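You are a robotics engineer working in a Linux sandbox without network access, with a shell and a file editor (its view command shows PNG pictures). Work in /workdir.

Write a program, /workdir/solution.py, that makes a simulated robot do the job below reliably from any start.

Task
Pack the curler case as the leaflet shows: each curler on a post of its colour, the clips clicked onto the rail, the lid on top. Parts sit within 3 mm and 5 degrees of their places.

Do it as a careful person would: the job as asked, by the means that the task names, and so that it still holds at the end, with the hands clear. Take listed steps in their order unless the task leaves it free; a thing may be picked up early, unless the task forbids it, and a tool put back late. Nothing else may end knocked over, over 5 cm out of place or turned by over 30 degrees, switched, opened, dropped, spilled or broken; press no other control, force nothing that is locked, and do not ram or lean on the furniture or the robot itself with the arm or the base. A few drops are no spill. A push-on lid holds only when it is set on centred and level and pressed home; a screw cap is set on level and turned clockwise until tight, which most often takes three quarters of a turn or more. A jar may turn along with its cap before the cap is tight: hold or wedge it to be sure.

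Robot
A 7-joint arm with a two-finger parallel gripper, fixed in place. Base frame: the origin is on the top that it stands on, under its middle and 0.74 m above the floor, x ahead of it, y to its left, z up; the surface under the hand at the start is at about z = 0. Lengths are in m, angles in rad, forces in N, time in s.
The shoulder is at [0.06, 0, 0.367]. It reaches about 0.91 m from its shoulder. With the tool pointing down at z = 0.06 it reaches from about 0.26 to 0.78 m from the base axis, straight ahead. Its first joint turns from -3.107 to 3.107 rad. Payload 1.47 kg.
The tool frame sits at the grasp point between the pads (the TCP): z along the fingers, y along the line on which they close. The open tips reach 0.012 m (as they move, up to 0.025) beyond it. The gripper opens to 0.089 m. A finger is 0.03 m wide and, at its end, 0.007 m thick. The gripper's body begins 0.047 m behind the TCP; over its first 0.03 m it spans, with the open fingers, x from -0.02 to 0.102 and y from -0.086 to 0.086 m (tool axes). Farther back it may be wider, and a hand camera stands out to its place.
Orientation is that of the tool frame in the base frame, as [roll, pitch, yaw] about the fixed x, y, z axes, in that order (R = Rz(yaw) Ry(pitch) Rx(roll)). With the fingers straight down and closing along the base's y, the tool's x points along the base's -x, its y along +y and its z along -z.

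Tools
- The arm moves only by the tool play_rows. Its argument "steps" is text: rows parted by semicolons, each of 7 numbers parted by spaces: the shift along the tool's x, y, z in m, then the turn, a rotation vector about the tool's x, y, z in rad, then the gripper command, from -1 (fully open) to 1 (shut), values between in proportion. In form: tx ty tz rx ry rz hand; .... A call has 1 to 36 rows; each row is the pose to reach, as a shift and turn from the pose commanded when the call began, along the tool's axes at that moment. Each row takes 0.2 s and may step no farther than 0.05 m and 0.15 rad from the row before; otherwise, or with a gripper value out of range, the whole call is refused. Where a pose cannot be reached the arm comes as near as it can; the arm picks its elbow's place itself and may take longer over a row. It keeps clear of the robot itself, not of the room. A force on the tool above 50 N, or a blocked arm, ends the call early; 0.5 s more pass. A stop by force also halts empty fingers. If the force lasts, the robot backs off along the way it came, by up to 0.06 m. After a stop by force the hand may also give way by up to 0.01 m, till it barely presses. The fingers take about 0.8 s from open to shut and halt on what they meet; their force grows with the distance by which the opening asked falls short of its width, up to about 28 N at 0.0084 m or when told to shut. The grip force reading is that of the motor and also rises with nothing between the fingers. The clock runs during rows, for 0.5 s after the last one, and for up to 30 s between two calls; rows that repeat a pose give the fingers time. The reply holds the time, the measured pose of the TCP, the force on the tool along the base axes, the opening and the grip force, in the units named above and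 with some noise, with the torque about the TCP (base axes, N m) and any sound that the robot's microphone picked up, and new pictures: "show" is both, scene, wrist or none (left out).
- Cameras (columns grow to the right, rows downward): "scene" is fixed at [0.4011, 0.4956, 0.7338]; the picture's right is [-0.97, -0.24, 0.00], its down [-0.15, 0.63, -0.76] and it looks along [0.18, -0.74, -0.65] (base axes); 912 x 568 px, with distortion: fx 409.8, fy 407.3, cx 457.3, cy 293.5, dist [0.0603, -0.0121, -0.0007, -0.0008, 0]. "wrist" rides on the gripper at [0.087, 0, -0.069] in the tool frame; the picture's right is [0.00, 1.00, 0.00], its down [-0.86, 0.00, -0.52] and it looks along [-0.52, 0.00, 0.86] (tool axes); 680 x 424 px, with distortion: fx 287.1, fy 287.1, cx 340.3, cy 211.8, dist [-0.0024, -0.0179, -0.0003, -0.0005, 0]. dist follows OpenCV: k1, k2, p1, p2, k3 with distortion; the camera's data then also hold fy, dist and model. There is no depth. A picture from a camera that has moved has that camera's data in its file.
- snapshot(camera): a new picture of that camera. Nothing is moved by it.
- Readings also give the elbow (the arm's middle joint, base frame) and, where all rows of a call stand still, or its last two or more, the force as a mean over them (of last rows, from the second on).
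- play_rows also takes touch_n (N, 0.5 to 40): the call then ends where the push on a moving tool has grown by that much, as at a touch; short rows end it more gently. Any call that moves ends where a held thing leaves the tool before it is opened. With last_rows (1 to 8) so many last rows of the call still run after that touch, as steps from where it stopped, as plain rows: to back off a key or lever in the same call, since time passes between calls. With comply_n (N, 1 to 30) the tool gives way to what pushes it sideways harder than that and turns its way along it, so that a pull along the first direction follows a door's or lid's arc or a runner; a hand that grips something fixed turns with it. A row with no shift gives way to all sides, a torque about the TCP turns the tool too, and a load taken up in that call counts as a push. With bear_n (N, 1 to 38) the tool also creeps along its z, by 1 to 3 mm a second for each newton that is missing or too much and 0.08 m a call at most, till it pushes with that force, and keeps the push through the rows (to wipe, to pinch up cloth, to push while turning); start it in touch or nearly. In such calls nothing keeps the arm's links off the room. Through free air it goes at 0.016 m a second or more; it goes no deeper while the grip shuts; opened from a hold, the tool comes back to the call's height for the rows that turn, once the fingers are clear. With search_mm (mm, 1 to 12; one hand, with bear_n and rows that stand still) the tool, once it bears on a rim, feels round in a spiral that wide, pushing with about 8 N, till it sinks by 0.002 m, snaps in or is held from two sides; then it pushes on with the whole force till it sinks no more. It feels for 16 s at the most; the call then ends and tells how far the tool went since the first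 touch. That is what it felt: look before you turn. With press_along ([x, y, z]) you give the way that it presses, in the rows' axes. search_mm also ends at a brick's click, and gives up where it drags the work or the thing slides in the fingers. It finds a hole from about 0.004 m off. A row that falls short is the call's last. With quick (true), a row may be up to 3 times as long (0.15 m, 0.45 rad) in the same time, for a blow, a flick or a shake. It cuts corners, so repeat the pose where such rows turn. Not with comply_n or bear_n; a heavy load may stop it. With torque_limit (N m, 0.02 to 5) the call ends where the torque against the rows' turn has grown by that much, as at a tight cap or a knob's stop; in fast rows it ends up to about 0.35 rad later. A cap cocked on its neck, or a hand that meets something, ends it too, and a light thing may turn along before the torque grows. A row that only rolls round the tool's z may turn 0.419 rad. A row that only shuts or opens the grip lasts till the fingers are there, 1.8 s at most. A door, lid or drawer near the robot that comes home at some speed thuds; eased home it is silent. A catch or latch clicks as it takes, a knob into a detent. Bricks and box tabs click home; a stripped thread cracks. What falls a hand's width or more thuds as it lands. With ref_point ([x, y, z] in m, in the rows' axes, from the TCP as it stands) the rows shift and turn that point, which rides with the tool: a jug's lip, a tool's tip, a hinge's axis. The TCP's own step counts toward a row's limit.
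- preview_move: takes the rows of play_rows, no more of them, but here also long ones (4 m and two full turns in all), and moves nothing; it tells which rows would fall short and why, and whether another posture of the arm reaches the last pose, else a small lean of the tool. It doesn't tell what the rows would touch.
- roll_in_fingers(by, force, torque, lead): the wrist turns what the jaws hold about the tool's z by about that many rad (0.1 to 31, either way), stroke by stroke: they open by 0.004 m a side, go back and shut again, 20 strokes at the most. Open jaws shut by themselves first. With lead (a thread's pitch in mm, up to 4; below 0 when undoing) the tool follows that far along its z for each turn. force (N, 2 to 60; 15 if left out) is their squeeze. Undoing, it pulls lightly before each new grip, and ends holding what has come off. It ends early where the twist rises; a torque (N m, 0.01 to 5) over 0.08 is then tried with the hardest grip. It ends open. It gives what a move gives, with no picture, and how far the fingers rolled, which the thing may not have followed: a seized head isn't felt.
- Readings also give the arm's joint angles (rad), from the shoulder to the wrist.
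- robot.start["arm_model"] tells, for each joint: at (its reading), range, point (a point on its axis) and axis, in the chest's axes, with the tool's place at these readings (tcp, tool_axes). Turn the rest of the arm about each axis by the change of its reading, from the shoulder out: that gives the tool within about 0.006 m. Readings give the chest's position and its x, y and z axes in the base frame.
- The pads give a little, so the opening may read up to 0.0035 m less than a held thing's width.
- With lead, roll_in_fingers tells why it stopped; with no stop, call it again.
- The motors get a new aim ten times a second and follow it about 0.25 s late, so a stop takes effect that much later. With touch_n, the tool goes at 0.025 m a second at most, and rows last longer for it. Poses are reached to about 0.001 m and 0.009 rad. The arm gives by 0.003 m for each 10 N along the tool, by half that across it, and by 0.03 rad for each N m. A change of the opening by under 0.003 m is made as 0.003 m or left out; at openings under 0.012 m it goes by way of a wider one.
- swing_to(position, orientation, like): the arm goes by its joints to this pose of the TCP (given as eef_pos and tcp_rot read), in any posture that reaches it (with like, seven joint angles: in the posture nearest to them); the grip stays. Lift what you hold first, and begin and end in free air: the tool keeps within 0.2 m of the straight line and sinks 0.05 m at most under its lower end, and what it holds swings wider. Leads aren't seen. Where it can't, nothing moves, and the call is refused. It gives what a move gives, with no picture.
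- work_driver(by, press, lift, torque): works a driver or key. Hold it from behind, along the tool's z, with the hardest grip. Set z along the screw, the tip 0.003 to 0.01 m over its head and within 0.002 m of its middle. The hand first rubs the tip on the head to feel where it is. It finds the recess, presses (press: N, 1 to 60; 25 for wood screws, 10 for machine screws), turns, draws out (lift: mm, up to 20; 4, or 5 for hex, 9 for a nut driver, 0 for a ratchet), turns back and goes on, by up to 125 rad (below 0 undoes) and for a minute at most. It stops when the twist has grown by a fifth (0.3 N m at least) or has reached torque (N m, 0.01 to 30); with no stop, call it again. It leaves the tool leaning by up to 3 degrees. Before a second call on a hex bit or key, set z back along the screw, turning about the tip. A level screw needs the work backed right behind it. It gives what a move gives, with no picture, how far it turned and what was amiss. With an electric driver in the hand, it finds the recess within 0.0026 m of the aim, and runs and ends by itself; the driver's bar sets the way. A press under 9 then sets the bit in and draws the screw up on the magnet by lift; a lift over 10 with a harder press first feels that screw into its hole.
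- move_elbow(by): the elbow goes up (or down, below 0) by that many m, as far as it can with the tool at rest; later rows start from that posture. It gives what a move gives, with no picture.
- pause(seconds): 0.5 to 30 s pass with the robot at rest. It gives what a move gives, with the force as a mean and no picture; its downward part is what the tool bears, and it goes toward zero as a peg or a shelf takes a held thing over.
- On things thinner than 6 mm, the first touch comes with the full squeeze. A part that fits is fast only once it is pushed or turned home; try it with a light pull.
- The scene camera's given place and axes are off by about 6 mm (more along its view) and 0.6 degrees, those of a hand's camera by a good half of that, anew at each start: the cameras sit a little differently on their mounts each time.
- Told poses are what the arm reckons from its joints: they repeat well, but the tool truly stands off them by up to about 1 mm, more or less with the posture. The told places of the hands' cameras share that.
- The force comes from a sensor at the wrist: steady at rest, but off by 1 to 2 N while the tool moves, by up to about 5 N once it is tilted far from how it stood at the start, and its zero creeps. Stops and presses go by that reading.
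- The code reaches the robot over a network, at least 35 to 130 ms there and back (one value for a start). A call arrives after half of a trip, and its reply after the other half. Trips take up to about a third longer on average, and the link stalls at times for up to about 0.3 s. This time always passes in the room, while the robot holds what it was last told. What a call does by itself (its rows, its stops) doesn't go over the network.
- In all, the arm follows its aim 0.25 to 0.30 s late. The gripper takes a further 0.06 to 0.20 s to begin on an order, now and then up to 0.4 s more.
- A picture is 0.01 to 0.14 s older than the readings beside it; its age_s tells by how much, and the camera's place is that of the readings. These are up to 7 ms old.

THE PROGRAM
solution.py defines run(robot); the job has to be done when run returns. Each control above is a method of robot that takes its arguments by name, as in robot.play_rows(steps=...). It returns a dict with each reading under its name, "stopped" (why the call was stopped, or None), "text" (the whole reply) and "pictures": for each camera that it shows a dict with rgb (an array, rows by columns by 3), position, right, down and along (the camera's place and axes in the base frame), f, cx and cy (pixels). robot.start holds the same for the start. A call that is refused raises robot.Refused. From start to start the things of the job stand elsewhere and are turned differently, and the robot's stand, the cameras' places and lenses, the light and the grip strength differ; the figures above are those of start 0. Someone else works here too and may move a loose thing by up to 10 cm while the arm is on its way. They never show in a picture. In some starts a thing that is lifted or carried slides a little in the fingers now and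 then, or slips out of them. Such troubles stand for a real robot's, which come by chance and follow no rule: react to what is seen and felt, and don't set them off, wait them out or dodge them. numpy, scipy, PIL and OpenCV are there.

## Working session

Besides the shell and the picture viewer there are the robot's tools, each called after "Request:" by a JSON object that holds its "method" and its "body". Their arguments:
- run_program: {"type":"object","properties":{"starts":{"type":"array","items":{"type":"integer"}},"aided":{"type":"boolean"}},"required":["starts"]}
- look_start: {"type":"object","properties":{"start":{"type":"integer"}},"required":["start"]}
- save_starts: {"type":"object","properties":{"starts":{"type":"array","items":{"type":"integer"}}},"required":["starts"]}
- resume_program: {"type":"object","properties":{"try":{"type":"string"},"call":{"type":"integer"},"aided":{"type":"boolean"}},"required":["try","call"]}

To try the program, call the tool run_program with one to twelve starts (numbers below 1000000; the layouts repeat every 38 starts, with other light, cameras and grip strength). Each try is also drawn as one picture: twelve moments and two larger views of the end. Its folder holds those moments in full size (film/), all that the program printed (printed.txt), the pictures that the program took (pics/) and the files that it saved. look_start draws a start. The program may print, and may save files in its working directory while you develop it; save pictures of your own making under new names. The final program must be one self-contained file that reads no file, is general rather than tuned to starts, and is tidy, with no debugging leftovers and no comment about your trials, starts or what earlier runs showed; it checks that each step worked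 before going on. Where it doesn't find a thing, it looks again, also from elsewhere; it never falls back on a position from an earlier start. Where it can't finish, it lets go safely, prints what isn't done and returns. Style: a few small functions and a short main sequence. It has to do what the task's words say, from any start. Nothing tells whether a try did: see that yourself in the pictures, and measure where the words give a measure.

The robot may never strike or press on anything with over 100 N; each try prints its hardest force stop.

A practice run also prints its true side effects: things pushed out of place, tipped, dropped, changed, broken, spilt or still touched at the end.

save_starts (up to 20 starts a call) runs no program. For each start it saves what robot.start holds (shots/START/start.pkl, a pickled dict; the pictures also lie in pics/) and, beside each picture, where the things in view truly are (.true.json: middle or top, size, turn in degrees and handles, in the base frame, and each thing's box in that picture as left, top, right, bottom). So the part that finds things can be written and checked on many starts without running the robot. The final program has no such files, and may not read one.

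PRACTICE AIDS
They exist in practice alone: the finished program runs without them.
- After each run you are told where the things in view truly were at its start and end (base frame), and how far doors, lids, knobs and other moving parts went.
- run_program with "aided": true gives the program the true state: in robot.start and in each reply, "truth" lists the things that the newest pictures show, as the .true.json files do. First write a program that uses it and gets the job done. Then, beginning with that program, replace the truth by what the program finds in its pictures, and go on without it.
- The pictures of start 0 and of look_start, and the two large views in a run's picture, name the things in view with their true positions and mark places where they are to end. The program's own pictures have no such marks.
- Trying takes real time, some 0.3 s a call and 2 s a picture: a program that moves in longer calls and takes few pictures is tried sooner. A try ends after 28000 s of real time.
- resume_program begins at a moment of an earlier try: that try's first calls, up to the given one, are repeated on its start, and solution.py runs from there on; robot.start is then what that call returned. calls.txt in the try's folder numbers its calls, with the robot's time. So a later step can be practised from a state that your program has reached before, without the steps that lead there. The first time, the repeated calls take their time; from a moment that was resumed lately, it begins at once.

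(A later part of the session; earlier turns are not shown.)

Request:
{"method": "run_program", "body": {"starts": [2,4], "aided": true}}

```text
start 2: the program ran to its end; ended at 866 s after 439 calls; force stops 0; side effects: none; picture: runs/011_start2/film.png
truly, at the start (base frame, m): large purple curler middle [0.339, 0.114, 0.045], turned 135.0 degrees; large purple curler middle [0.384, -0.033, 0.045], turned 135.0 degrees; large purple curler middle [0.285, -0.036, 0.045], turned 135.0 degrees; medium teal curler middle [0.435, 0.018, 0.045], turned 135.0 degrees; medium teal curler middle [0.288, 0.063, 0.045], turned 135.0 degrees; medium teal curler middle [0.333, -0.084, 0.045], turned 135.0 degrees; small orange curler middle [0.387, 0.066, 0.045], turned 135.0 degrees; small orange curler middle [0.336, 0.015, 0.045], turned 135.0 degrees; small orange curler middle [0.237, 0.012, 0.045], turned 135.0 degrees; curler case lid middle [0.614, -0.373, 0.06], turned 135.0 degrees; pink curler clip middle [0.778, -0.311, 0.031], turned 135.0 degrees; pink curler clip middle [0.737, -0.27, 0.031], turned 135.0 degrees; pink curler clip middle [0.696, -0.229, 0.031], turned 135.0 degrees; pink curler clip middle [0.655, -0.188, 0.031], turned 135.0 degrees
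truly, at the end (base frame, m): large purple curler middle [0.451, -0.216, 0.079], turned 80.0 degrees; large purple curler middle [0.486, -0.252, 0.079], turned 40.0 degrees; large purple curler middle [0.417, -0.181, 0.079], turned 105.0 degrees; medium teal curler middle [0.523, -0.217, 0.079], turned 45.0 degrees; medium teal curler middle [0.452, -0.146, 0.079], turned 145.0 degrees; medium teal curler middle [0.487, -0.181, 0.079], turned 18.0 degrees; small orange curler middle [0.555, -0.184, 0.079], turned 153.0 degrees; small orange curler middle [0.519, -0.148, 0.079], turned 3.0 degrees; small orange curler middle [0.484, -0.113, 0.079], turned 169.0 degrees; curler case lid middle [0.472, -0.17, 0.094], turned 135.0 degrees; pink curler clip middle [0.455, -0.08, 0.074], turned -45.0 degrees; pink curler clip middle [0.431, -0.104, 0.074], turned -45.0 degrees; pink curler clip middle [0.383, -0.152, 0.074], turned 135.0 degrees; pink curler clip middle [0.407, -0.128, 0.074], turned 135.0 degrees; curler case middle [0.473, -0.17, 0.051], turned 135.0 degrees; roller case work board middle [0.474, -0.17, 0.009], turned 135.0 degrees
Looking again: the lid does not go in
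Looking again: the lid does not go in
The case is packed.

start 4: the program ran to its end; ended at 766 s after 407 calls; force stops 0; side effects: none; picture: runs/011_start4/film.png
truly, at the start (base frame, m): large purple curler middle [0.339, 0.114, 0.045], turned 135.0 degrees; large purple curler middle [0.384, -0.033, 0.045], turned 135.0 degrees; large purple curler middle [0.285, -0.036, 0.045], turned 135.0 degrees; medium teal curler middle [0.435, 0.018, 0.045], turned 135.0 degrees; medium teal curler middle [0.288, 0.063, 0.045], turned 135.0 degrees; medium teal curler middle [0.333, -0.084, 0.045], turned 135.0 degrees; small orange curler middle [0.387, 0.066, 0.045], turned 135.0 degrees; small orange curler middle [0.336, 0.015, 0.045], turned 135.0 degrees; small orange curler middle [0.237, 0.012, 0.045], turned 135.0 degrees; curler case lid middle [0.614, -0.373, 0.06], turned 135.0 degrees; pink curler clip middle [0.778, -0.311, 0.031], turned 135.0 degrees; pink curler clip middle [0.737, -0.27, 0.031], turned 135.0 degrees; pink curler clip middle [0.696, -0.229, 0.031], turned 135.0 degrees; pink curler clip middle [0.655, -0.188, 0.031], turned 135.0 degrees; curler case middle [0.474, -0.17, 0.051], turned 135.0 degrees; roller case work board middle [0.474, -0.17, 0.009], turned 135.0 degrees
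truly, at the end (base frame, m): large purple curler middle [0.416, -0.177, 0.081], turned 86.0 degrees; large purple curler middle [0.451, -0.212, 0.08], turned 50.0 degrees; large purple curler middle [0.38, -0.142, 0.082], turned 104.0 degrees; medium teal curler middle [0.486, -0.176, 0.081], turned 44.0 degrees; medium teal curler middle [0.414, -0.106, 0.083], turned 154.0 degrees; medium teal curler middle [0.451, -0.141, 0.082], turned -165.0 degrees; small orange curler middle [0.518, -0.143, 0.082], turned 178.0 degrees; small orange curler middle [0.482, -0.108, 0.083], turned -8.0 degrees; small orange curler middle [0.447, -0.073, 0.084], turned 168.0 degrees; curler case lid middle [0.614, -0.373, 0.06], turned 135.0 degrees; pink curler clip middle [0.417, -0.04, 0.08], turned -44.0 degrees; pink curler clip middle [0.393, -0.065, 0.079], turned -44.0 degrees; pink curler clip middle [0.346, -0.113, 0.077], turned 136.0 degrees; pink curler clip middle [0.37, -0.089, 0.078], turned 136.0 degrees; curler case middle [0.436, -0.129, 0.055], turned 136.0 degrees; roller case work board middle [0.474, -0.17, 0.009], turned 135.0 degrees
Looking again: a clip is not in its place
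Looking again: the clip does not go in
Looking again: the lid cannot be gripped where it lies
Not packed: clip, lid
```

```bash
cd /workdir; grep -v '^    c\|^  look' runs/011_start2/log.txt | cut -c1-170 | awk '/^      /{if(n++>13)next} {print}' | head -170
```

```text
CAL mount [-2.14, 0.32, -3.05, 0.4, -0.85, -0.11] case [473.5, -170.1, 46.21, 0.0, 0.0, 2361.11]
!! call Trouble: the robot refused a move: it found no way there; nothing moved
SCAN 7s views [8, 9, 10, 11, 12, 13] missing [0, 0, 0, 0, 0] 
      purple [337.1 113.2  45.2] tilt 0.0 yaw 85.5  ERR [-1.9 -0.8  0.2] true tilt 0 yaw 135.0
      purple [284.6 -37.   45.2] tilt 0.0 yaw 136.1  ERR [-0.4 -1.   0.2] true tilt 0 yaw 135.0
      purple [383.8 -33.4  45.2] tilt 0.0 yaw 100.7  ERR [-0.2 -0.4  0.2] true tilt 0 yaw 135.0
      lid    [ 614.2 -373.7   59.7] tilt 0.0 yaw -45.0  ERR [ 0.2 -0.7 -0.3] true tilt 0 yaw 135.0
      teal c [433.4  17.8  45.2] tilt 0.0 yaw 164.0  ERR [-1.6 -0.2  0.2] true tilt 0 yaw 135.0
      teal c [333.  -85.   45.2] tilt 0.0 yaw 145.6  ERR [-0.  -1.   0.2] true tilt 0 yaw 135.0
      teal c [286.3  62.   45.2] tilt 0.0 yaw 124.6  ERR [-1.7 -1.   0.2] true tilt 0 yaw 135.0
      orange [385.2  65.6  45.2] tilt 0.0 yaw 159.9  ERR [-1.8 -0.4  0.2] true tilt 0 yaw 135.0
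      orange [236.   11.4  45.2] tilt 0.0 yaw 159.5  ERR [-1.  -0.6  0.2] true tilt 0 yaw 135.0
      orange [335.2  14.2  45.2] tilt 0.0 yaw 163.2  ERR [-0.8 -0.8  0.2] true tilt 0 yaw 135.0
      clip   [ 778.9 -309.3   30.7] tilt 0.0 yaw -43.9  ERR [ 0.9  1.7 -0.3] true tilt 0 yaw 135.0
      clip   [ 737.1 -268.6   30.7] tilt 0.0 yaw 139.6  ERR [ 0.1  1.4 -0.3] true tilt 0 yaw 135.0
      clip   [ 696.  -227.8   30.7] tilt 0.0 yaw 134.1  ERR [ 0.   1.2 -0.3] true tilt 0 yaw 135.0
      clip   [ 654.6 -186.6   30.7] tilt 0.0 yaw -43.9  ERR [-0.4  1.4 -0.3] true tilt 0 yaw 135.0
MOVE 1s #0 cost 0.55 w 37 purple [383.8 -33.4  45.2] tilt 0.0 yaw 100.7  ERR [-0.2 -0.4  0.2] true tilt 0 yaw 135.0 
     [386. -33.  72.] hd 11 p -6 r 0 -> [ 488. -255.  106.] hd -90 p -6 r 0 pack
  RECHECK purple [383.3 -33.9  45.2] tilt 0.0 yaw 100.7  ERR [-0.7 -0.9  0.2] true tilt 0 yaw 135.0 shift 0.7
  RECHECK purple [383.5 -33.7  45.2] tilt 0.0 yaw 100.7  ERR [-0.5 -0.7  0.2] true tilt 0 yaw 135.0 shift 0.4
  HOLD purple [ 487.9 -252.1  165.3] tilt 0.1 yaw -89.5  ERR [-0.1  0.9  0.3] true tilt 1 yaw 35.0 slide [ 0. -0. -0. -0. -0.  0.]
  SEAT off [-0.4  0.   0.  -8.5  0.  -4.3]
  CONFIRM purple [ 488.  -252.    79.2] tilt 0.0 yaw -89.7  ERR [ 1.  -0.   0.2] true tilt 0 yaw 35.0 seen [-1.  -0.5  0. ] q 0.66/0.00
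MOVE 1s #1 cost 0.73 w 37 purple [337.1 113.2  45.2] tilt 0.0 yaw 85.5  ERR [-1.9 -0.8  0.2] true tilt 0 yaw 135.0 
     [340. 113.  72.] hd -5 p -6 r 0 -> [ 454. -219.  106.] hd -60 p -6 r 0 pack
  RECHECK purple [338.1 113.7  45.2] tilt 0.0 yaw 85.5  ERR [-0.9 -0.3  0.2] true tilt 0 yaw 135.0 shift 1.1
  RECHECK purple [338.1 113.5  45.2] tilt 0.0 yaw 85.5  ERR [-0.9 -0.5  0.2] true tilt 0 yaw 135.0 shift 1.0
  HOLD purple [ 452.2 -217.4  164.5] tilt 0.1 yaw -59.8  ERR [ 0.2  0.6 -0.5] true tilt 0 yaw 80.0 slide [-0. -0. -0.  0.  0.  0.]
  SEAT off [-0.6  0.4 -0.2 -1.6 -4.  -1.6]
  CONFIRM purple [ 452.5 -216.9   79.2] tilt 0.0 yaw -59.7  ERR [ 0.5 -0.9  0.2] true tilt 0 yaw 80.0 seen [-0.7  0.5  0. ] q 0.55/0.00
MOVE 0s #2 cost 1.10 w 37 purple [284.6 -37.   45.2] tilt 0.0 yaw 136.1  ERR [-0.4 -1.   0.2] true tilt 0 yaw 135.0 
     [289. -39.  72.] hd -29 p -12 r 0 -> [ 419. -186.  106.] hd -60 p -12 r 0 pack
  RECHECK purple [284.4 -36.2  45.2] tilt 0.0 yaw 136.1  ERR [-0.6 -0.2  0.2] true tilt 0 yaw 135.0 shift 0.8
  RECHECK purple [284.4 -36.2  45.2] tilt 0.0 yaw 136.1  ERR [-0.6 -0.2  0.2] true tilt 0 yaw 135.0 shift 0.8
  HOLD purple [ 417.4 -181.6  166.2] tilt 0.1 yaw -59.8  ERR [0.4 0.4 0.2] true tilt 0 yaw 104.0 slide [-0. -0.  0.  0.  0.  0.]
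  SEAT off [-0.2  0.6 -0.1  1.6  0.   6.9]
  CONFIRM purple [ 417.  -181.7   79.2] tilt 0.0 yaw -59.7  ERR [-0.  -0.7  0.2] true tilt 0 yaw 105.0 seen [-0.5  0.7  0. ] q 0.63/0.00
MOVE 1s #3 cost 0.37 w 31 teal c [433.4  17.8  45.2] tilt 0.0 yaw 164.0  ERR [-1.6 -0.2  0.2] true tilt 0 yaw 135.0 
     [433.  18.  73.] hd -46 p 0 r 0 -> [ 523. -217.  107.] hd -135 p 0 r 0 pack
  RECHECK teal c [434.4  17.5  45.2] tilt 0.0 yaw 164.0  ERR [-0.6 -0.5  0.2] true tilt 0 yaw 135.0 shift 1.0
  RECHECK teal c [434.4  17.5  45.2] tilt 0.0 yaw 164.0  ERR [-0.6 -0.5  0.2] true tilt 0 yaw 135.0 shift 1.0
  HOLD teal c [ 523.  -217.1  164.9] tilt 0.2 yaw -134.7  ERR [-0.  -0.1 -0.1] true tilt 0 yaw 46.0 slide [ 0. -0.  0.  0.  0.  0.]
  SEAT off [-0.4  0.7 -0.1  1.6  2.   0.3]
  CONFIRM teal c [ 523.2 -216.5   79.2] tilt 0.0 yaw -134.7  ERR [ 0.2 -0.5  0.2] true tilt 0 yaw 46.0 seen [-0.5  0.   0. ] q 0.51/0.00
MOVE 1s #4 cost 1.16 w 31 teal c [333.  -85.   45.2] tilt 0.0 yaw 145.6  ERR [-0.  -1.   0.2] true tilt 0 yaw 135.0 
     [335. -86.  72.] hd -19 p -6 r 0 -> [ 486. -183.  106.] hd -135 p -6 r 0 pack
  RECHECK teal c [333.  -84.5  45.2] tilt 0.0 yaw 145.6  ERR [-0.  -0.5  0.2] true tilt 0 yaw 135.0 shift 0.5
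  RECHECK teal c [332.5 -84.5  45.2] tilt 0.0 yaw 145.6  ERR [-0.5 -0.5  0.2] true tilt 0 yaw 135.0 shift 0.7
  HOLD teal c [ 487.6 -181.7  165.4] tilt 0.3 yaw -134.8  ERR [0.6 0.3 0.4] true tilt 1 yaw 19.0 slide [ 0. -0.  0. -0. -0.  0.]
  SEAT off [-0.8  0.1  0.2 -5.6  5.  -3.1]
  CONFIRM teal c [ 487.7 -181.3   79.2] tilt 0.0 yaw -134.7  ERR [ 0.7 -0.3  0.2] true tilt 0 yaw 18.0 seen [0.  0.5 0. ] q 0.63/0.00
MOVE 0s #5 cost 1.50 w 31 teal c [286.3  62.   45.2] tilt 0.0 yaw 124.6  ERR [-1.7 -1.   0.2] true tilt 0 yaw 135.0 
     [290.  65.  72.] hd 35 p -12 r 0 -> [ 456. -143.  106.] hd 45 p -12 r 0 pack
  RECHECK teal c [287.5  62.5  45.2] tilt 0.0 yaw 124.6  ERR [-0.5 -0.5  0.2] true tilt 0 yaw 135.0 shift 1.3
  RECHECK teal c [287.8  62.5  45.2] tilt 0.0 yaw 124.6  ERR [-0.2 -0.5  0.2] true tilt 0 yaw 135.0 shift 1.6
  HOLD teal c [ 451.4 -146.8  164.1] tilt 0.5 yaw 44.9  ERR [0.4 0.2 0.1] true tilt 0 yaw 145.0 slide [-0. -0.  0. -0. -0. -0.]
  SEAT off [ 0.4 -0.5 -0.1 -1.6  3.   2. ]
  CONFIRM teal c [ 452.2 -146.2   79.2] tilt 0.0 yaw 45.3  ERR [ 0.2 -0.2  0.2] true tilt 0 yaw 145.0 seen [0. 0. 0.] q 0.69/0.00
MOVE 1s #6 cost 0.55 w 25 orange [385.2  65.6  45.2] tilt 0.0 yaw 159.9  ERR [-1.8 -0.4  0.2] true tilt 0 yaw 135.0 
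     [388.  66.  73.] hd 10 p -6 r 0 -> [ 558. -183.  107.] hd 30 p -6 r 0 pack
  RECHECK orange [386.2  65.6  45.2] tilt 0.0 yaw 159.9  ERR [-0.8 -0.4  0.2] true tilt 0 yaw 135.0 shift 1.0
  RECHECK orange [385.9  65.3  45.2] tilt 0.0 yaw 159.9  ERR [-1.1 -0.7  0.2] true tilt 0 yaw 135.0 shift 0.8
  HOLD orange [ 556.  -183.7  165. ] tilt 0.2 yaw 30.4  ERR [-1.  -0.7  0. ] true tilt 1 yaw 155.0 slide [-0. -0.  0. -0. -0. -0.]
  SEAT off [-0.  -0.6 -0.3 -3.6 -4.  -8.1]
  CONFIRM orange [ 555.6 -183.8   79.2] tilt 0.0 yaw 30.3  ERR [0.6 0.2 0.2] true tilt 0 yaw 153.0 seen [-1.  -0.5  0. ] q 0.52/0.00
MOVE 1s #7 cost 0.75 w 25 orange [335.2  14.2  45.2] tilt 0.0 yaw 163.2  ERR [-0.8 -0.8  0.2] true tilt 0 yaw 135.0 
     [338.  14.  73.] hd -2 p -6 r 0 -> [ 518. -150.  107.] hd -135 p -6 r 0 pack
  RECHECK orange [335.5  14.4  45.2] tilt 0.0 yaw 163.2  ERR [-0.5 -0.6  0.2] true tilt 0 yaw 135.0 shift 0.4
  RECHECK orange [335.2  14.4  45.2] tilt 0.0 yaw 163.2  ERR [-0.8 -0.6  0.2] true tilt 0 yaw 135.0 shift 0.3
  HOLD orange [ 520.8 -148.1  164.4] tilt 0.1 yaw -134.8  ERR [ 0.8  0.9 -0.6] true tilt 1 yaw 2.0 slide [-0. -0. -0.  0.  0. -0.]
  SEAT off [-0.9  0.3 -0.3 -5.6 -0.   5.9]
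  CONFIRM orange [ 520.1 -148.7   79.2] tilt 0.0 yaw -134.7  ERR [0.1 0.3 0.2] true tilt 0 yaw 3.0 seen [0.2 0.5 0. ] q 0.55/0.01
MOVE 0s #8 cost 1.68 w 25 orange [236.   11.4  45.2] tilt 0.0 yaw 159.5  ERR [-1.  -0.6  0.2] true tilt 0 yaw 135.0 
     [243.  13.  72.] hd 9 p -18 r 0 -> [ 490. -108.  106.] hd 45 p -18 r 0 pack
  RECHECK orange [236.2  11.9  45.2] tilt 0.0 yaw 159.5  ERR [-0.8 -0.1  0.2] true tilt 0 yaw 135.0 shift 0.6
  RECHECK orange [236.2  11.4  45.2] tilt 0.0 yaw 159.5  ERR [-0.8 -0.6  0.2] true tilt 0 yaw 135.0 shift 0.2
  HOLD orange [ 485.  -112.6  166.5] tilt 0.5 yaw 45.2  ERR [-0.  -0.6 -0.5] true tilt 0 yaw 171.0 slide [ 0. -0. -0.  0. -0.  0.]
  SEAT off [ 0.3 -0.5  0.1 -5.3  2.  -3.6]
  CONFIRM orange [ 484.5 -113.5   79.2] tilt 0.0 yaw 45.3  ERR [-0.5 -0.5  0.2] true tilt 0 yaw 169.0 seen [-0.2  0.   0. ] q 0.60/0.00
MOVE 1s #9 cost 0.47 w 18 clip   [ 696.  -227.8   30.7] tilt 0.0 yaw 134.1  ERR [ 0.   1.2 -0.3] true tilt 0 yaw 135.0 
     [ 696. -228.   63.] hd -46 p 0 r 0 -> [ 384. -153.  107.] hd -45 p 0 r 0 pack
  RECHECK clip   [ 695.  -228.8   30.7] tilt 0.0 yaw 135.4  ERR [-1.   0.2 -0.3] true tilt 0 yaw 135.0 shift 1.4
  RECHECK clip   [ 695.5 -228.8   30.7] tilt 0.0 yaw 134.1  ERR [-0.5  0.2 -0.3] true tilt 0 yaw 135.0 shift 1.1
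  HOLD clip   [ 383.2 -152.2  150.4] tilt 0.3 yaw -44.7  ERR [0.2 0.8 0.4] true tilt 0 yaw 135.0 slide [-0. -0.  0.  0. -0.  0.]
  SEAT off [-0.7  0.8 -0.5  1.6  0.   4.5]
  CONFIRM clip   [ 383.6 -152.9   74.2] tilt 0.0 yaw -44.7  ERR [-0.4 -0.9  0.2] true tilt 0 yaw 135.0 seen [0.5 0.  0. ] q 0.59/0.00
MOVE 2s #10 cost 1.07 w 18 clip   [ 654.6 -186.6   30.7] tilt 0.0 yaw -43.9  ERR [-0.4  1.4 -0.3] true tilt 0 yaw 135.0 
     [ 655. -187.   63.] hd -44 p 0 r 0 -> [ 408. -129.  107.] hd -45 p 0 r 0 pack
  RECHECK clip   [ 654.6 -188.4   30.7] tilt 0.0 yaw -43.9  ERR [-0.4 -0.4 -0.3] true tilt 0 yaw 135.0 shift 1.8
  RECHECK clip   [ 654.1 -188.1   30.7] tilt 0.0 yaw -43.9  ERR [-0.9 -0.1 -0.3] true tilt 0 yaw 135.0 shift 1.6
  HOLD clip   [ 407.2 -128.3  149.8] tilt 0.1 yaw -44.7  ERR [-0.8  0.7 -0.2] true tilt 1 yaw 135.0 slide [-0. -0.  0. -0.  0. -0.]
  SEAT off [-0.4  0.8 -0.7  1.6 -7.  -1.5]
  CONFIRM clip   [ 407.5 -128.7   74.2] tilt 0.0 yaw -44.7  ERR [ 0.5 -0.7  0.2] true tilt 0 yaw 135.0 seen [0. 0. 0.] q 0.92/0.00
MOVE 1s #11 cost 1.59 w 18 clip   [ 737.1 -268.6   30.7] tilt 0.0 yaw 139.6  ERR [ 0.1  1.4 -0.3] true tilt 0 yaw 135.0 
     [ 734. -266.   64.] hd -40 p 8 r 0 -> [ 434. -107.  108.] hd 135 p 8 r 0 pack
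  RECHECK clip   [ 736.6 -270.6   30.7] tilt 0.0 yaw 134.4  ERR [-0.4 -0.6 -0.3] true tilt 0 yaw 135.0 shift 2.1
  RECHECK clip   [ 736.6 -270.1   30.7] tilt 0.0 yaw 135.7  ERR [-0.4 -0.1 -0.3] true tilt 0 yaw 135.0 shift 1.6
  HOLD clip   [ 431.6 -104.8  151. ] tilt 0.1 yaw 135.2  ERR [0.6 0.2 0. ] true tilt 0 yaw -45.0 slide [-0. -0. -0.  0. -0.  0.]
  SEAT off [ 0.4 -0.3 -0.2 -1.6  7.  -1.3]
  CONFIRM clip   [ 431.5 -104.5   74.2] tilt 0.0 yaw 135.3  ERR [ 0.5 -0.5  0.2] true tilt 0 yaw -45.0 seen [-0.5  0.5  0. ] q 0.98/0.00
MOVE 0s #12 cost 1.73 w 18 clip   [ 778.9 -309.3   30.7] tilt 0.0 yaw -43.9  ERR [ 0.9  1.7 -0.3] true tilt 0 yaw 135.0 
     [ 772. -303.   65.] hd 136 p -22 r 0 -> [462. -87. 108.] hd -45 p -22 r 0 pack
  RECHECK clip   [ 777.6 -311.6   30.7] tilt 0.0 yaw -45.2  ERR [-0.4 -0.6 -0.3] true tilt 0 yaw 135.0 shift 2.6
  RECHECK clip   [ 777.4 -311.6   30.7] tilt 0.0 yaw -44.5  ERR [-0.6 -0.6 -0.3] true tilt 0 yaw 135.0 shift 2.7
  HOLD clip   [454.5 -80.7 150.3] tilt 0.3 yaw -44.7  ERR [-0.5  0.3  0.3] true tilt 0 yaw -45.0 slide [ 0. -0.  0.  0.  0. -0.]
  SEAT off [-0.5  0.5 -0.6  3.3  4.   1.1]
  CONFIRM clip   [455.4 -80.4  74.2] tilt 0.0 yaw -44.7  ERR [ 0.4 -0.4  0.2] true tilt 0 yaw -45.0 seen [0. 0. 0.] q 0.31/0.01
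  CONFIRM purple [ 488.  -252.    79.2] tilt 0.0 yaw -89.7  ERR [ 1.  -0.   0.2] true tilt 0 yaw 35.0 seen [-0.8  0.3  1.8] q 0.61/0.00
  CONFIRM purple [ 452.5 -216.9   79.2] tilt 0.0 yaw -59.7  ERR [ 0.5 -0.9  0.2] true tilt 0 yaw 80.0 seen [-0.8  0.3  1. ] q 0.67/0.00
  CONFIRM purple [ 417.  -181.7   79.2] tilt 0.0 yaw -59.7  ERR [-0.  -0.7  0.2] true tilt 0 yaw 105.0 seen [-0.2  0.5  1. ] q 0.62/0.00
  CONFIRM teal c [ 523.2 -216.5   79.2] tilt 0.0 yaw -134.7  ERR [ 1.2 -0.5  0.2] true tilt 0 yaw 46.0 seen [-1.2  0.5  1. ] q 0.63/0.00
  CONFIRM teal c [ 487.7 -181.3   79.2] tilt 0.0 yaw -134.7  ERR [ 0.7 -0.3  0.2] true tilt 0 yaw 18.0 seen [-1.   0.3  1.3] q 0.55/0.00
  CONFIRM teal c [ 452.2 -146.2   79.2] tilt 0.0 yaw 45.3  ERR [ 0.2 -0.2  0.2] true tilt 0 yaw 145.0 seen [-0.8 -0.3  1. ] q 0.59/0.00
  CONFIRM orange [ 555.6 -183.8   79.2] tilt 0.0 yaw 30.3  ERR [ 0.6 -0.8  0.2] true tilt 0 yaw 153.0 seen [-1.3  0.8  0.8] q 0.60/0.00
  CONFIRM orange [ 520.1 -148.7   79.2] tilt 0.0 yaw -134.7  ERR [ 1.1 -0.7  0.2] true tilt 0 yaw 3.0 seen [-1.5  0.3  0.5] q 0.48/0.00
  CONFIRM orange [ 484.5 -113.5   79.2] tilt 0.0 yaw 45.3  ERR [ 0.5 -0.5  0.2] true tilt 0 yaw 170.0 seen [-1.2  0.5  1. ] q 0.56/0.01
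  CONFIRM clip   [ 383.6 -152.9   74.2] tilt 0.0 yaw -44.7  ERR [ 0.6 -0.9  0.2] true tilt 0 yaw 135.0 seen [-0.8  0.  -0.5] q 0.62/0.00
  CONFIRM clip   [ 407.5 -128.7   74.2] tilt 0.0 yaw -44.7  ERR [ 0.5 -0.7  0.2] true tilt 0 yaw 135.0 seen [-1.   0.5 -1.5] q 0.63/0.00
  CONFIRM clip   [ 431.5 -104.5   74.2] tilt 0.0 yaw 135.3  ERR [ 0.5 -0.5  0.2] true tilt 0 yaw -45.0 seen [-1.   0.2  0. ] q 0.75/0.00
  CONFIRM clip   [455.4 -80.4  74.2] tilt 0.0 yaw -44.7  ERR [ 0.4 -0.4  0.2] true tilt 0 yaw -45.0 seen [-1.   0.  -0.2] q 0.78/0.00
MOVE 0s #13 cost 0.06 w 14 lid    [ 614.2 -373.7   59.7] tilt 0.0 yaw -45.0  ERR [ 0.2 -0.7 -0.3] true tilt 0 yaw 135.0 
     [ 614. -374.  117.] hd -45 p 0 r 0 -> [ 473. -170.  151.] hd -45 p 0 r 0 pack
  RECHECK lid    [ 613.7 -373.7   59.7] tilt 0.0 yaw -46.1  ERR [-0.3 -0.7 -0.3] true tilt 0 yaw 135.0 shift 0.5
  RECHECK lid    [ 614.4 -374.    59.7] tilt 0.0 yaw -44.5  ERR [ 0.4 -1.  -0.3] true tilt 0 yaw 135.0 shift 0.4
  HOLD lid    [ 480.2 -178.3  187.8] tilt 7.7 yaw -44.6  ERR [ 8.2 -8.3  7.8] true tilt 0 yaw 135.0 slide [  17.    -0.     8.3   -0.  -134.7    0. ]
!! seat Trouble: the lid does not go in
!! take_step Trouble: the lid does not go in
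!! call Trouble: the robot refused a move: it found no way there; nothing moved
SCAN 0s views [72, 73, 74, 75, 76, 77] missing [0, 0, 0, 0, 0] 
  CONFIRM purple [ 488.  -252.    79.2] tilt 0.0 yaw -89.7  ERR [ 1.  -1.   0.2] true tilt 0 yaw 35.0 seen [-0.8  1.   1. ] q 0.68/0.00
  CONFIRM purple [ 452.5 -216.9   79.2] tilt 0.0 yaw -59.7  ERR [ 0.5 -0.9  0.2] true tilt 0 yaw 80.0 seen [-1.   0.3  1.3] q 0.67/0.00
  CONFIRM purple [ 417.  -181.7   79.2] tilt 0.0 yaw -59.7  ERR [-0.  -0.7  0.2] true tilt 0 yaw 105.0 seen [-0.5  0.5  1. ] q 0.64/0.00
  CONFIRM teal c [ 523.2 -216.5   79.2] tilt 0.0 yaw -134.7  ERR [0.2 0.5 0.2] true tilt 0 yaw 46.0 seen [-0.8  0.   1.5] q 0.64/0.00
  CONFIRM teal c [ 487.7 -181.3   79.2] tilt 0.0 yaw -134.7  ERR [ 0.7 -0.3  0.2] true tilt 0 yaw 18.0 seen [-1.   0.5  1.5] q 0.56/0.00
  CONFIRM teal c [ 452.2 -146.2   79.2] tilt 0.0 yaw 45.3  ERR [ 0.2 -0.2  0.2] true tilt 0 yaw 145.0 seen [-0.8  0.   1. ] q 0.59/0.00
  CONFIRM orange [ 555.6 -183.8   79.2] tilt 0.0 yaw 30.3  ERR [ 0.6 -0.8  0.2] true tilt 0 yaw 153.0 seen [-1.   0.8  0.8] q 0.59/0.00
  CONFIRM orange [ 520.1 -148.7   79.2] tilt 0.0 yaw -134.7  ERR [ 1.1 -0.7  0.2] true tilt 0 yaw 3.0 seen [-1.3  0.3  0.8] q 0.47/0.00
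  CONFIRM orange [ 484.5 -113.5   79.2] tilt 0.0 yaw 45.3  ERR [ 0.5 -0.5  0.2] true tilt 0 yaw 170.0 seen [-1.   0.5  1. ] q 0.58/0.00
  CONFIRM clip   [ 383.6 -152.9   74.2] tilt 0.0 yaw -44.7  ERR [ 0.6 -0.9  0.2] true tilt 0 yaw 135.0 seen [-0.5  0.   0. ] q 0.62/0.00
  CONFIRM clip   [ 407.5 -128.7   74.2] tilt 0.0 yaw -44.7  ERR [ 0.5 -0.7  0.2] true tilt 0 yaw 135.0 seen [-0.5  0.   0. ] q 0.63/0.00
  CONFIRM clip   [ 431.5 -104.5   74.2] tilt 0.0 yaw 135.3  ERR [ 0.5 -0.5  0.2] true tilt 0 yaw -45.0 seen [-0.3  0.   1. ] q 0.75/0.00
  CONFIRM clip   [455.4 -80.4  74.2] tilt 0.0 yaw -44.7  ERR [ 0.4 -0.4  0.2] true tilt 0 yaw -45.0 seen [-1.   0.3  0. ] q 0.78/0.00
MOVE 0s #13 cost 0.06 w 14 lid    [ 605.4 -364.1   59.7] tilt 0.0 yaw -45.0  ERR [ 0.4 -0.1 -0.3] true tilt 0 yaw 135.0 
     [ 605. -364.  117.] hd -45 p 0 r 0 -> [ 473. -170.  151.] hd -45 p 0 r 0 pack
  RECHECK lid    [ 604.9 -364.6   59.7] tilt 0.0 yaw -45.0  ERR [-0.1 -0.6 -0.3] true tilt 0 yaw 135.0 shift 0.7
  RECHECK lid    [ 605.9 -365.8   59.7] tilt 0.0 yaw -45.0  ERR [ 0.9 -1.8 -0.3] true tilt 0 yaw 135.0 shift 1.8
  HOLD lid    [ 480.6 -177.8  187.8] tilt 7.4 yaw -44.6  ERR [ 8.6 -8.8  8.8] true tilt 0 yaw 135.0 slide [  17.    -0.     8.8    0.  -134.4   -0. ]
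!! seat Trouble: the lid does not go in
!! take_step Trouble: the lid does not go in
!! call Trouble: the robot refused a move: it found no way there; nothing moved
SCAN 0s views [84, 85, 86, 87, 88, 89] missing [0, 0, 0, 0, 0] 
  CONFIRM purple [ 488.  -252.    79.2] tilt 0.0 yaw -89.7  ERR [ 2.  -0.   0.2] true tilt 0 yaw 40.0 seen [-1.5  0.5  1. ] q 0.68/0.00
  CONFIRM purple [ 452.5 -216.9   79.2] tilt 0.0 yaw -59.7  ERR [ 1.5 -0.9  0.2] true tilt 0 yaw 80.0 seen [-1.   0.3  0.8] q 0.67/0.00
  CONFIRM purple [ 417.  -181.7   79.2] tilt 0.0 yaw -59.7  ERR [ 1.  -0.7  0.2] true tilt 0 yaw 105.0 seen [-0.8  0.5  0.5] q 0.64/0.00
  CONFIRM teal c [ 523.2 -216.5   79.2] tilt 0.0 yaw -134.7  ERR [0.2 0.5 0.2] true tilt 0 yaw 45.0 seen [-0.5 -0.5  0.8] q 0.63/0.00
  CONFIRM teal c [ 487.7 -181.3   79.2] tilt 0.0 yaw -134.7  ERR [ 0.7 -0.3  0.2] true tilt 0 yaw 18.0 seen [-1.   0.5  1.5] q 0.54/0.00
  CONFIRM teal c [ 452.2 -146.2   79.2] tilt 0.0 yaw 45.3  ERR [ 0.2 -0.2  0.2] true tilt 0 yaw 145.0 seen [-0.8 -0.3  1.3] q 0.59/0.00
  CONFIRM orange [ 555.6 -183.8   79.2] tilt 0.0 yaw 30.3  ERR [ 0.6 -0.8  0.2] true tilt 0 yaw 153.0 seen [-1.5  0.5  0.8] q 0.59/0.00
  CONFIRM orange [ 520.1 -148.7   79.2] tilt 0.0 yaw -134.7  ERR [ 1.1 -0.7  0.2] true tilt 0 yaw 3.0 seen [-1.5  0.3  0.8] q 0.48/0.00
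  CONFIRM orange [ 484.5 -113.5   79.2] tilt 0.0 yaw 45.3  ERR [ 0.5 -0.5  0.2] true tilt 0 yaw 169.0 seen [-1.   0.2  1. ] q 0.58/0.00
  CONFIRM clip   [ 383.6 -152.9   74.2] tilt 0.0 yaw -44.7  ERR [ 0.6 -0.9  0.2] true tilt 0 yaw 135.0 seen [-0.5  0.3  0.5] q 0.62/0.00
  CONFIRM clip   [ 407.5 -128.7   74.2] tilt 0.0 yaw -44.7  ERR [ 0.5 -0.7  0.2] true tilt 0 yaw 135.0 seen [-1.   0.3 -1. ] q 0.64/0.00
  CONFIRM clip   [ 431.5 -104.5   74.2] tilt 0.0 yaw 135.3  ERR [ 0.5 -0.5  0.2] true tilt 0 yaw -45.0 seen [-0.7  0.5 -0.5] q 0.76/0.00
  CONFIRM clip   [455.4 -80.4  74.2] tilt 0.0 yaw -44.7  ERR [ 0.4 -0.4  0.2] true tilt 0 yaw -45.0 seen [-0.5  0.   0. ] q 0.78/0.00
MOVE 0s #13 cost 0.06 w 14 lid    [ 598.1 -356.    59.7] tilt 0.0 yaw -45.0  ERR [ 0.1 -0.  -0.3] true tilt 0 yaw 135.0 
     [ 598. -356.  117.] hd -45 p 0 r 0 -> [ 473. -170.  151.] hd -45 p 0 r 0 pack
  RECHECK lid    [ 598.1 -357.    59.7] tilt 0.0 yaw -43.9  ERR [ 0.1 -1.  -0.3] true tilt 0 yaw 135.0 shift 1.0
  RECHECK lid    [ 597.1 -356.    59.7] tilt 0.0 yaw -45.0  ERR [-0.9 -0.  -0.3] true tilt 0 yaw 135.0 shift 1.0
  HOLD lid    [ 478.3 -175.9  185.3] tilt 5.5 yaw -45.0  ERR [ 5.3 -4.9  5.3] true tilt 0 yaw 135.0 slide [ 11.7  -0.    4.9  -0.  -96.2   0. ]
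```

View /workdir/runs/011_start4/film.png

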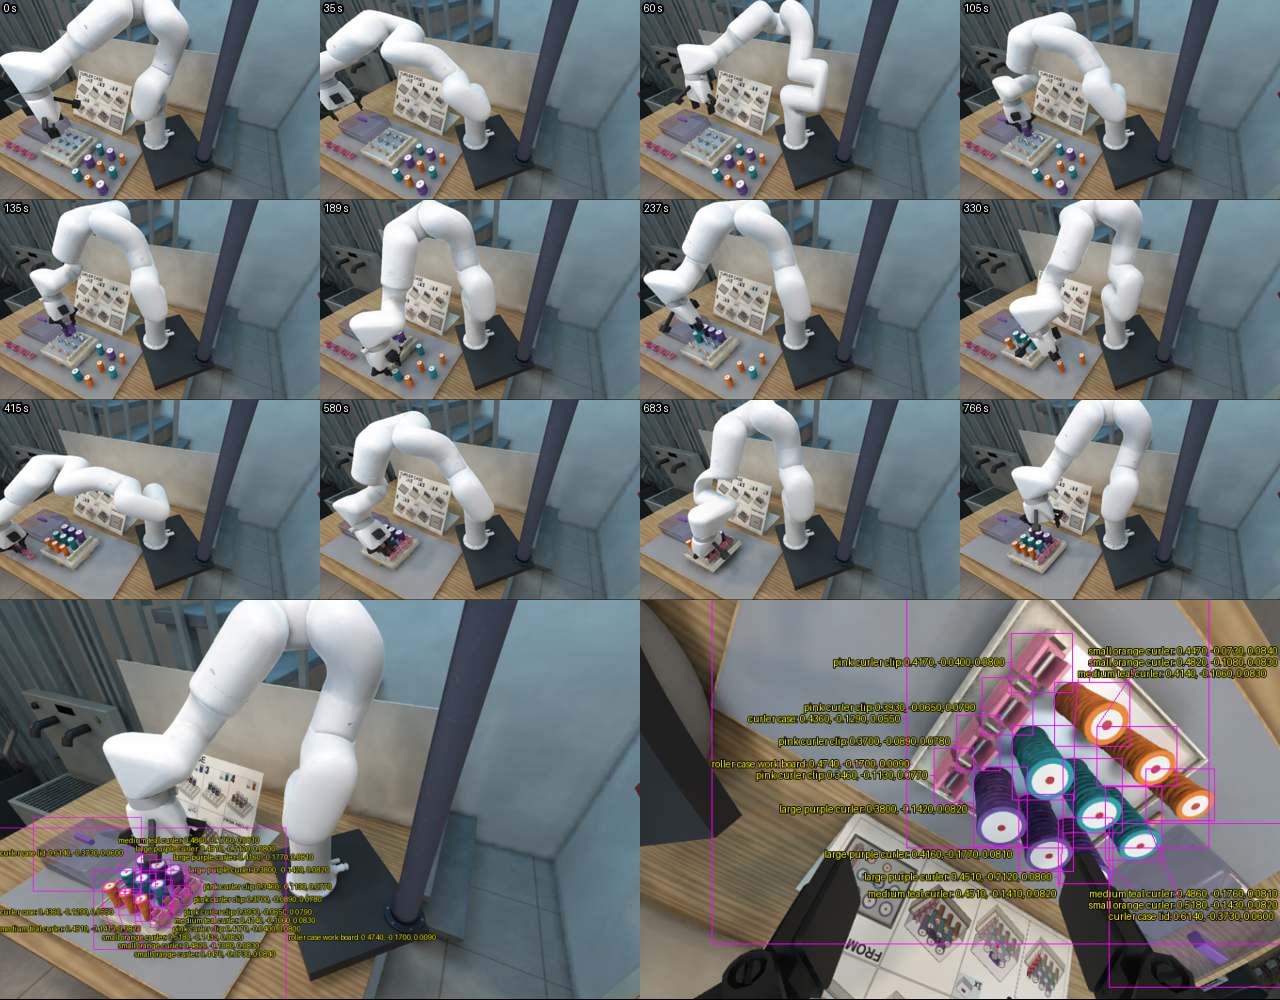

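```bash
cd /workdir; grep -n 'MOVE\|!!' runs/011_start4/log.txt | cut -c1-150; echo; awk '/MOVE.*#12/{f=1} f{print; if(n++>34)exit}' runs/011_start4/log.txt | cut -c1-200; grep HOLD runs/011_start4/log.txt | cut -c1-170
```

```text
31:!! call Trouble: the robot refused a move: it found no way there; nothing moved
55:MOVE 1s #0 cost 0.54 w 37 purple [384.7 -33.1  45.5] tilt 0.0 yaw 146.6  ERR [ 0.7 -0.1  0.5] true tilt 0 yaw 135.0 
81:MOVE 1s #1 cost 0.73 w 37 purple [339.8 114.3  45.5] tilt 0.0 yaw 97.3  ERR [0.8 0.3 0.5] true tilt 0 yaw 135.0 
107:MOVE 0s #2 cost 1.11 w 37 purple [284.9 -34.9  45.5] tilt 0.0 yaw 108.2  ERR [-0.1  1.1  0.5] true tilt 0 yaw 135.0 
133:MOVE 1s #3 cost 0.35 w 31 teal c [435.9  17.4  45.5] tilt 0.0 yaw 135.7  ERR [ 0.9 -0.6  0.5] true tilt 0 yaw 135.0 
159:MOVE 1s #4 cost 1.15 w 31 teal c [333.7 -83.4  45.5] tilt 0.0 yaw 104.1  ERR [0.7 0.6 0.5] true tilt 0 yaw 135.0 
185:MOVE 0s #5 cost 1.49 w 31 teal c [288.8  63.8  45.5] tilt 0.0 yaw 91.5  ERR [0.8 0.8 0.5] true tilt 0 yaw 135.0 
211:MOVE 1s #6 cost 0.55 w 25 orange [388.   66.3  45.5] tilt 0.0 yaw 164.8  ERR [1.  0.3 0.5] true tilt 0 yaw 135.0 
237:MOVE 1s #7 cost 0.74 w 25 orange [336.9  15.2  45.5] tilt 0.0 yaw 128.4  ERR [0.9 0.2 0.5] true tilt 0 yaw 135.0 
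264:MOVE 0s #8 cost 1.66 w 25 orange [237.5  12.8  45.5] tilt 0.0 yaw 124.6  ERR [0.5 0.8 0.5] true tilt 0 yaw 135.0 
291:MOVE 2s #9 cost 0.47 w 18 clip   [ 696.6 -228.9   31. ] tilt 0.0 yaw -46.0  ERR [ 0.6  0.1 -0. ] true tilt 0 yaw 135.0 
323:MOVE 2s #10 cost 1.07 w 18 clip   [ 655.6 -188.4   31. ] tilt 0.0 yaw 136.0  ERR [ 0.6 -0.4 -0. ] true tilt 0 yaw 135.0 
351:MOVE 1s #11 cost 1.50 w 18 clip   [ 737.9 -270.2   31. ] tilt 0.0 yaw 137.5  ERR [ 0.9 -0.2 -0. ] true tilt 0 yaw 135.0 
389:MOVE 0s #12 cost 1.78 w 18 clip   [ 778.3 -310.8   31. ] tilt 0.0 yaw 137.9  ERR [ 0.3  0.2 -0. ] true tilt 0 yaw 135.0 
418:!! confirm Trouble: a clip is not in its place
419:!! take_step Trouble: a clip is not in its place
431:!! call Trouble: the robot refused a move: it found no way there; nothing moved
463:MOVE 1s #12 cost 2.23 w 18 clip   [455.6 -80.   75.3] tilt 2.6 yaw 134.3  ERR [-0.4 -1.   1.3] true tilt 0 yaw -45.0 
484:!! seat Trouble: the clip does not go in
494:!! take_step Trouble: the clip does not go in
507:!! call Trouble: the robot refused a move: it found no way there; nothing moved
541:!! choose_move Trouble: the lid cannot be gripped where it lies
542:!! take_step Trouble: the lid cannot be gripped where it lies

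MOVE 0s #12 cost 1.78 w 18 clip   [ 778.3 -310.8   31. ] tilt 0.0 yaw 137.9  ERR [ 0.3  0.2 -0. ] true tilt 0 yaw 135.0 
     [ 771. -305.   65.] hd 138 p -22 r 0 -> [464. -86. 109.] hd -45 p -22 r 0 pack
    c288 t544 r1  [ 431.7 -104.5  158.9] F [0.0, 0.3, 0.6] gap 0.0265 j [-0.44  2.44  0.18  0.72  0.35] mean force: [0.02, 0.37, 0.45]
    c289 t549 r22  [ 685.  -242.7  160.4] F [0.0, 0.1, 0.5] gap 0.0265 j [-0.04  1.58 -0.09  0.61 -1.84] 
    c290 t552 r10  [ 771.3 -304.4  161.3] F [-0.1, 0.3, 0.3] gap 0.0265 j [ 0.05  1.03 -0.28  0.71 -2.62] mean force: [0.04, 0.14, 0.4]
  look 62
  RECHECK clip   [ 778.5 -310.6   31. ] tilt 0.0 yaw 134.6  ERR [ 0.5  0.4 -0. ] true tilt 0 yaw 135.0 shift 0.4
    c292 t556 r5 {'touch_n': 6} [ 772.1 -304.3   88.1] F [-0.2, 0.2, 0.6] gap 0.0265 j [ 0.02  0.97 -0.29  0.63 -2.53] mean force: [-0.02, 0.24, 0.56]
  look 63
  RECHECK clip   [ 778.5 -310.3   31. ] tilt 0.0 yaw 135.3  ERR [ 0.5  0.7 -0. ] true tilt 0 yaw 135.0 shift 0.6
    c294 t558 r3 {'touch_n': 6} [ 772.2 -304.2   88.1] F [0.1, 0.2, 0.5] gap 0.0265 j [ 0.03  0.97 -0.29  0.63 -2.54] mean force: [0.0, 0.31, 0.54]
    c295 t560 r3 {'touch_n': 6} [ 772.3 -303.8   64.6] F [0.0, 0.2, 0.6] gap 0.0265 j [ 0.02  0.93 -0.3   0.61 -2.53] mean force: [0.05, 0.23, 0.51]
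    c296 t561 r1  [ 772.3 -303.8   64.7] F [0.1, 0.3, 0.6] gap 0.0181 j [ 0.02  0.93 -0.3   0.61 -2.53] mean force: [-0.01, 0.22, 0.59]
    c297 t563 r10  [ 772.4 -304.2  184.9] F [0.1, 0.2, 0.3] gap 0.0181 j [ 0.06  1.02 -0.29  0.76 -2.57] mean force: [-0.04, 0.12, 0.31]
    c298 t568 r22  [ 558.7 -136.   185. ] F [0.1, 0.2, 0.3] gap 0.0181 j [-0.22  1.88  0.23  0.98 -0.59] 
    c299 t571 r11  [462.8 -86.3 184.5] F [0.2, 0.3, 0.5] gap 0.0181 j [-0.33  2.1   0.29  1.13  0.3 ] mean force: [-0.15, 0.3, 0.46]
  look 64
  HOLD clip   [456.5 -79.9 150.8] tilt 0.0 yaw -45.2  ERR [-0.5  0.1  0.8] true tilt 1 yaw -45.0 slide [ 0. -0.  0. -0. -0. -0.]
    c301 t573 r3  [463.9 -86.7 184.6] F [0.0, 0.3, 0.5] gap 0.0181 j [-0.33  2.1   0.29  1.13  0.3 ] mean force: [-0.06, 0.31, 0.41]
    c302 t576 r4 {'touch_n': 6} [463.3 -86.3 132.4] F [0.2, 0.5, 0.5] gap 0.0181 j [-0.3   2.12  0.35  1.01  0.24] mean force: [0.18, 0.35, 0.44]
    c303 t580 r18 {'bear_n': 9, 'comply_n': 2} [462.5 -85.8 108.8] F [-1.7, 0.3, 9.5] gap 0.0181 j [-0.28  2.12  0.37  0.96  0.22] mean force: [-1.89, 0.37, 4.6]
    c304 t582 r6 {'bear_n': 15, 'comply_n': 2} [462.5 -85.9 108.8] F [-2.0, 0.6, 14.2] gap 0.0181 j [-0.28  2.12  0.37  0.96  0.22] mean force: [-2.56, 0.96, 14.21]
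    c305 t584 r6 {'bear_n': 22, 'comply_n': 2} [462.1 -85.7 107.5] F [-3.8, 2.6, 23.6] gap 0.0181 j [-0.28  2.13  0.37  0.96  0.22] mean force: [-3.11, 1.46, 20.73] | heard: snap
  SEAT off [-1.1 -0.7 -0.7 -0.5  0.   1.2]
    c306 t586 r6 {'bear_n': 1, 'comply_n': 1.5} [461.9 -85.5 107.5] F [1.1, -0.2, 2.9] gap 0.0181 j [-0.28  2.13  0.37  0.95  0.22] mean force: [2.18, -0.44, 3.91]
    c307 t587 r1  [461.3 -84.2 106.6] F [2.3, 1.6, 1.1] gap 0.026 j [-0.28  2.14  0.37  0.95  0.22] mean force: [2.24, 1.11, 1.4]
    c308 t588 r6  [460.7 -85.  137. ] F [0.1, 0.4, 0.3] gap 0.0265 j [-0.3   2.14  0.34  1.01  0.25] mean force: [0.04, 0.3, 0.32]
    c309 t590 r3  [460.4 -85.6 161. ] F [0.2, 0.2, 0.4] gap 0.0265 j [-0.31  2.13  0.31  1.06  0.27] mean force: [-0.03, 0.34, 0.77]
  look 65
!! confirm Trouble: a clip is not in its place
!! take_step Trouble: a clip is not in its place
    c311 t591 r1  [460.5 -85.6 160.9] F [0.3, 0.2, 0.4] gap 0.0883 j [-0.31  2.13  0.31  1.06  0.27] mean force: [0.16, 0.27, 0.39]
    c312 t595 r16  [ 664.2 -290.9  258.1] F [0.1, 0.3, 0.3] gap 0.0888 j [-0.62  0.91  0.31  1.43  1.81] mean force: [0.23, 0.2, 0.56]
    c313 t597 swing  [ 664.7 -290.6  297.6] F [0.1, 0.3, 0.2] gap 0.0888 j [ 0.    0.75 -0.18  1.55  1.99] 
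    c314 t598 r4  [ 664.8 -290.1  257.4] F [0.2, 0.3, 0.3] gap 0.0883 j [-0.    0.9  -0.18  1.43  2.01] mean force: [0.38, 0.21, 0.21]
  look 66
  HOLD purple [ 488.5 -252.2  165.2] tilt 0.2 yaw -90.3  ERR [ 0.5 -0.2  0.2] true tilt 0 yaw 48.0 slide [ 0.  0.  0. -0.  0. -0.]
  HOLD purple [ 451.2 -216.6  163.2] tilt 0.4 yaw -60.3  ERR [ 0.2 -0.6  0.2] true tilt 0 yaw 83.0 slide [-0.  -0.  -2.7 -0.   0.  -0. ]
  HOLD purple [ 418.  -180.7  164.9] tilt 0.3 yaw -60.2  ERR [-0.   0.3  0.9] true tilt 0 yaw 102.0 slide [ 0.  0. -0. -0.  0. -0.]
  HOLD teal c [ 523.9 -216.5  165.5] tilt 3.2 yaw -135.1  ERR [-0.1 -0.5  0.5] true tilt 1 yaw 45.0 slide [  1.6   0.    0.   -0.  -54.7   0. ]
  HOLD teal c [ 488.9 -181.2  165.4] tilt 0.2 yaw 44.7  ERR [0.9 0.8 0.4] true tilt 1 yaw -165.0 slide [0. 0. 0. 0. 0. 0.]
  HOLD teal c [ 452.9 -146.1  165.2] tilt 0.2 yaw 44.7  ERR [-0.1 -0.1  0.2] true tilt 0 yaw 148.0 slide [-0.  0.  0. -0. -0. -0.]
  HOLD orange [ 555.2 -184.7  166. ] tilt 0.0 yaw 59.6  ERR [ 0.2  0.3 -0. ] true tilt 0 yaw 180.0 slide [-0.  0. -0.  0. -0.  0.]
  HOLD orange [ 520.4 -148.1  166. ] tilt 0.2 yaw -135.2  ERR [-0.6 -0.1 -0. ] true tilt 0 yaw -8.0 slide [-0. -0. -0.  0.  0.  0.]
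  HOLD orange [ 485.9 -113.7  164.9] tilt 0.1 yaw 44.7  ERR [-0.1  0.3 -0.1] true tilt 1 yaw 175.0 slide [ 0.  0. -0. -0. -0. -0.]
  HOLD clip   [ 384.  -151.7  151.6] tilt 0.3 yaw -45.1  ERR [ 1.  -0.7 -0.4] true tilt 1 yaw 135.0 slide [ 0. -0. -0. -0.  0. -0.]
  HOLD clip   [ 408.8 -127.6  150. ] tilt 0.4 yaw -45.3  ERR [-0.2 -0.6 -0. ] true tilt 1 yaw 135.0 slide [-0.  0.  0. -0. -0. -0.]
  HOLD clip   [ 433.  -103.8  150.9] tilt 0.2 yaw -45.1  ERR [ 0.  -0.8 -0.1] true tilt 1 yaw -45.0 slide [-0. -0. -0. -0.  0.  0.]
  HOLD clip   [456.5 -79.9 150.8] tilt 0.0 yaw -45.2  ERR [-0.5  0.1  0.8] true tilt 1 yaw -45.0 slide [ 0. -0.  0. -0. -0. -0.]
  HOLD clip   [453.4 -75.6 149.8] tilt 19.7 yaw 134.4  ERR [-0.6 -1.6  0.8] true tilt 23 yaw -45.0 slide [  11.2   -0.    -1.9   -0.  -344.1    0. ]
```

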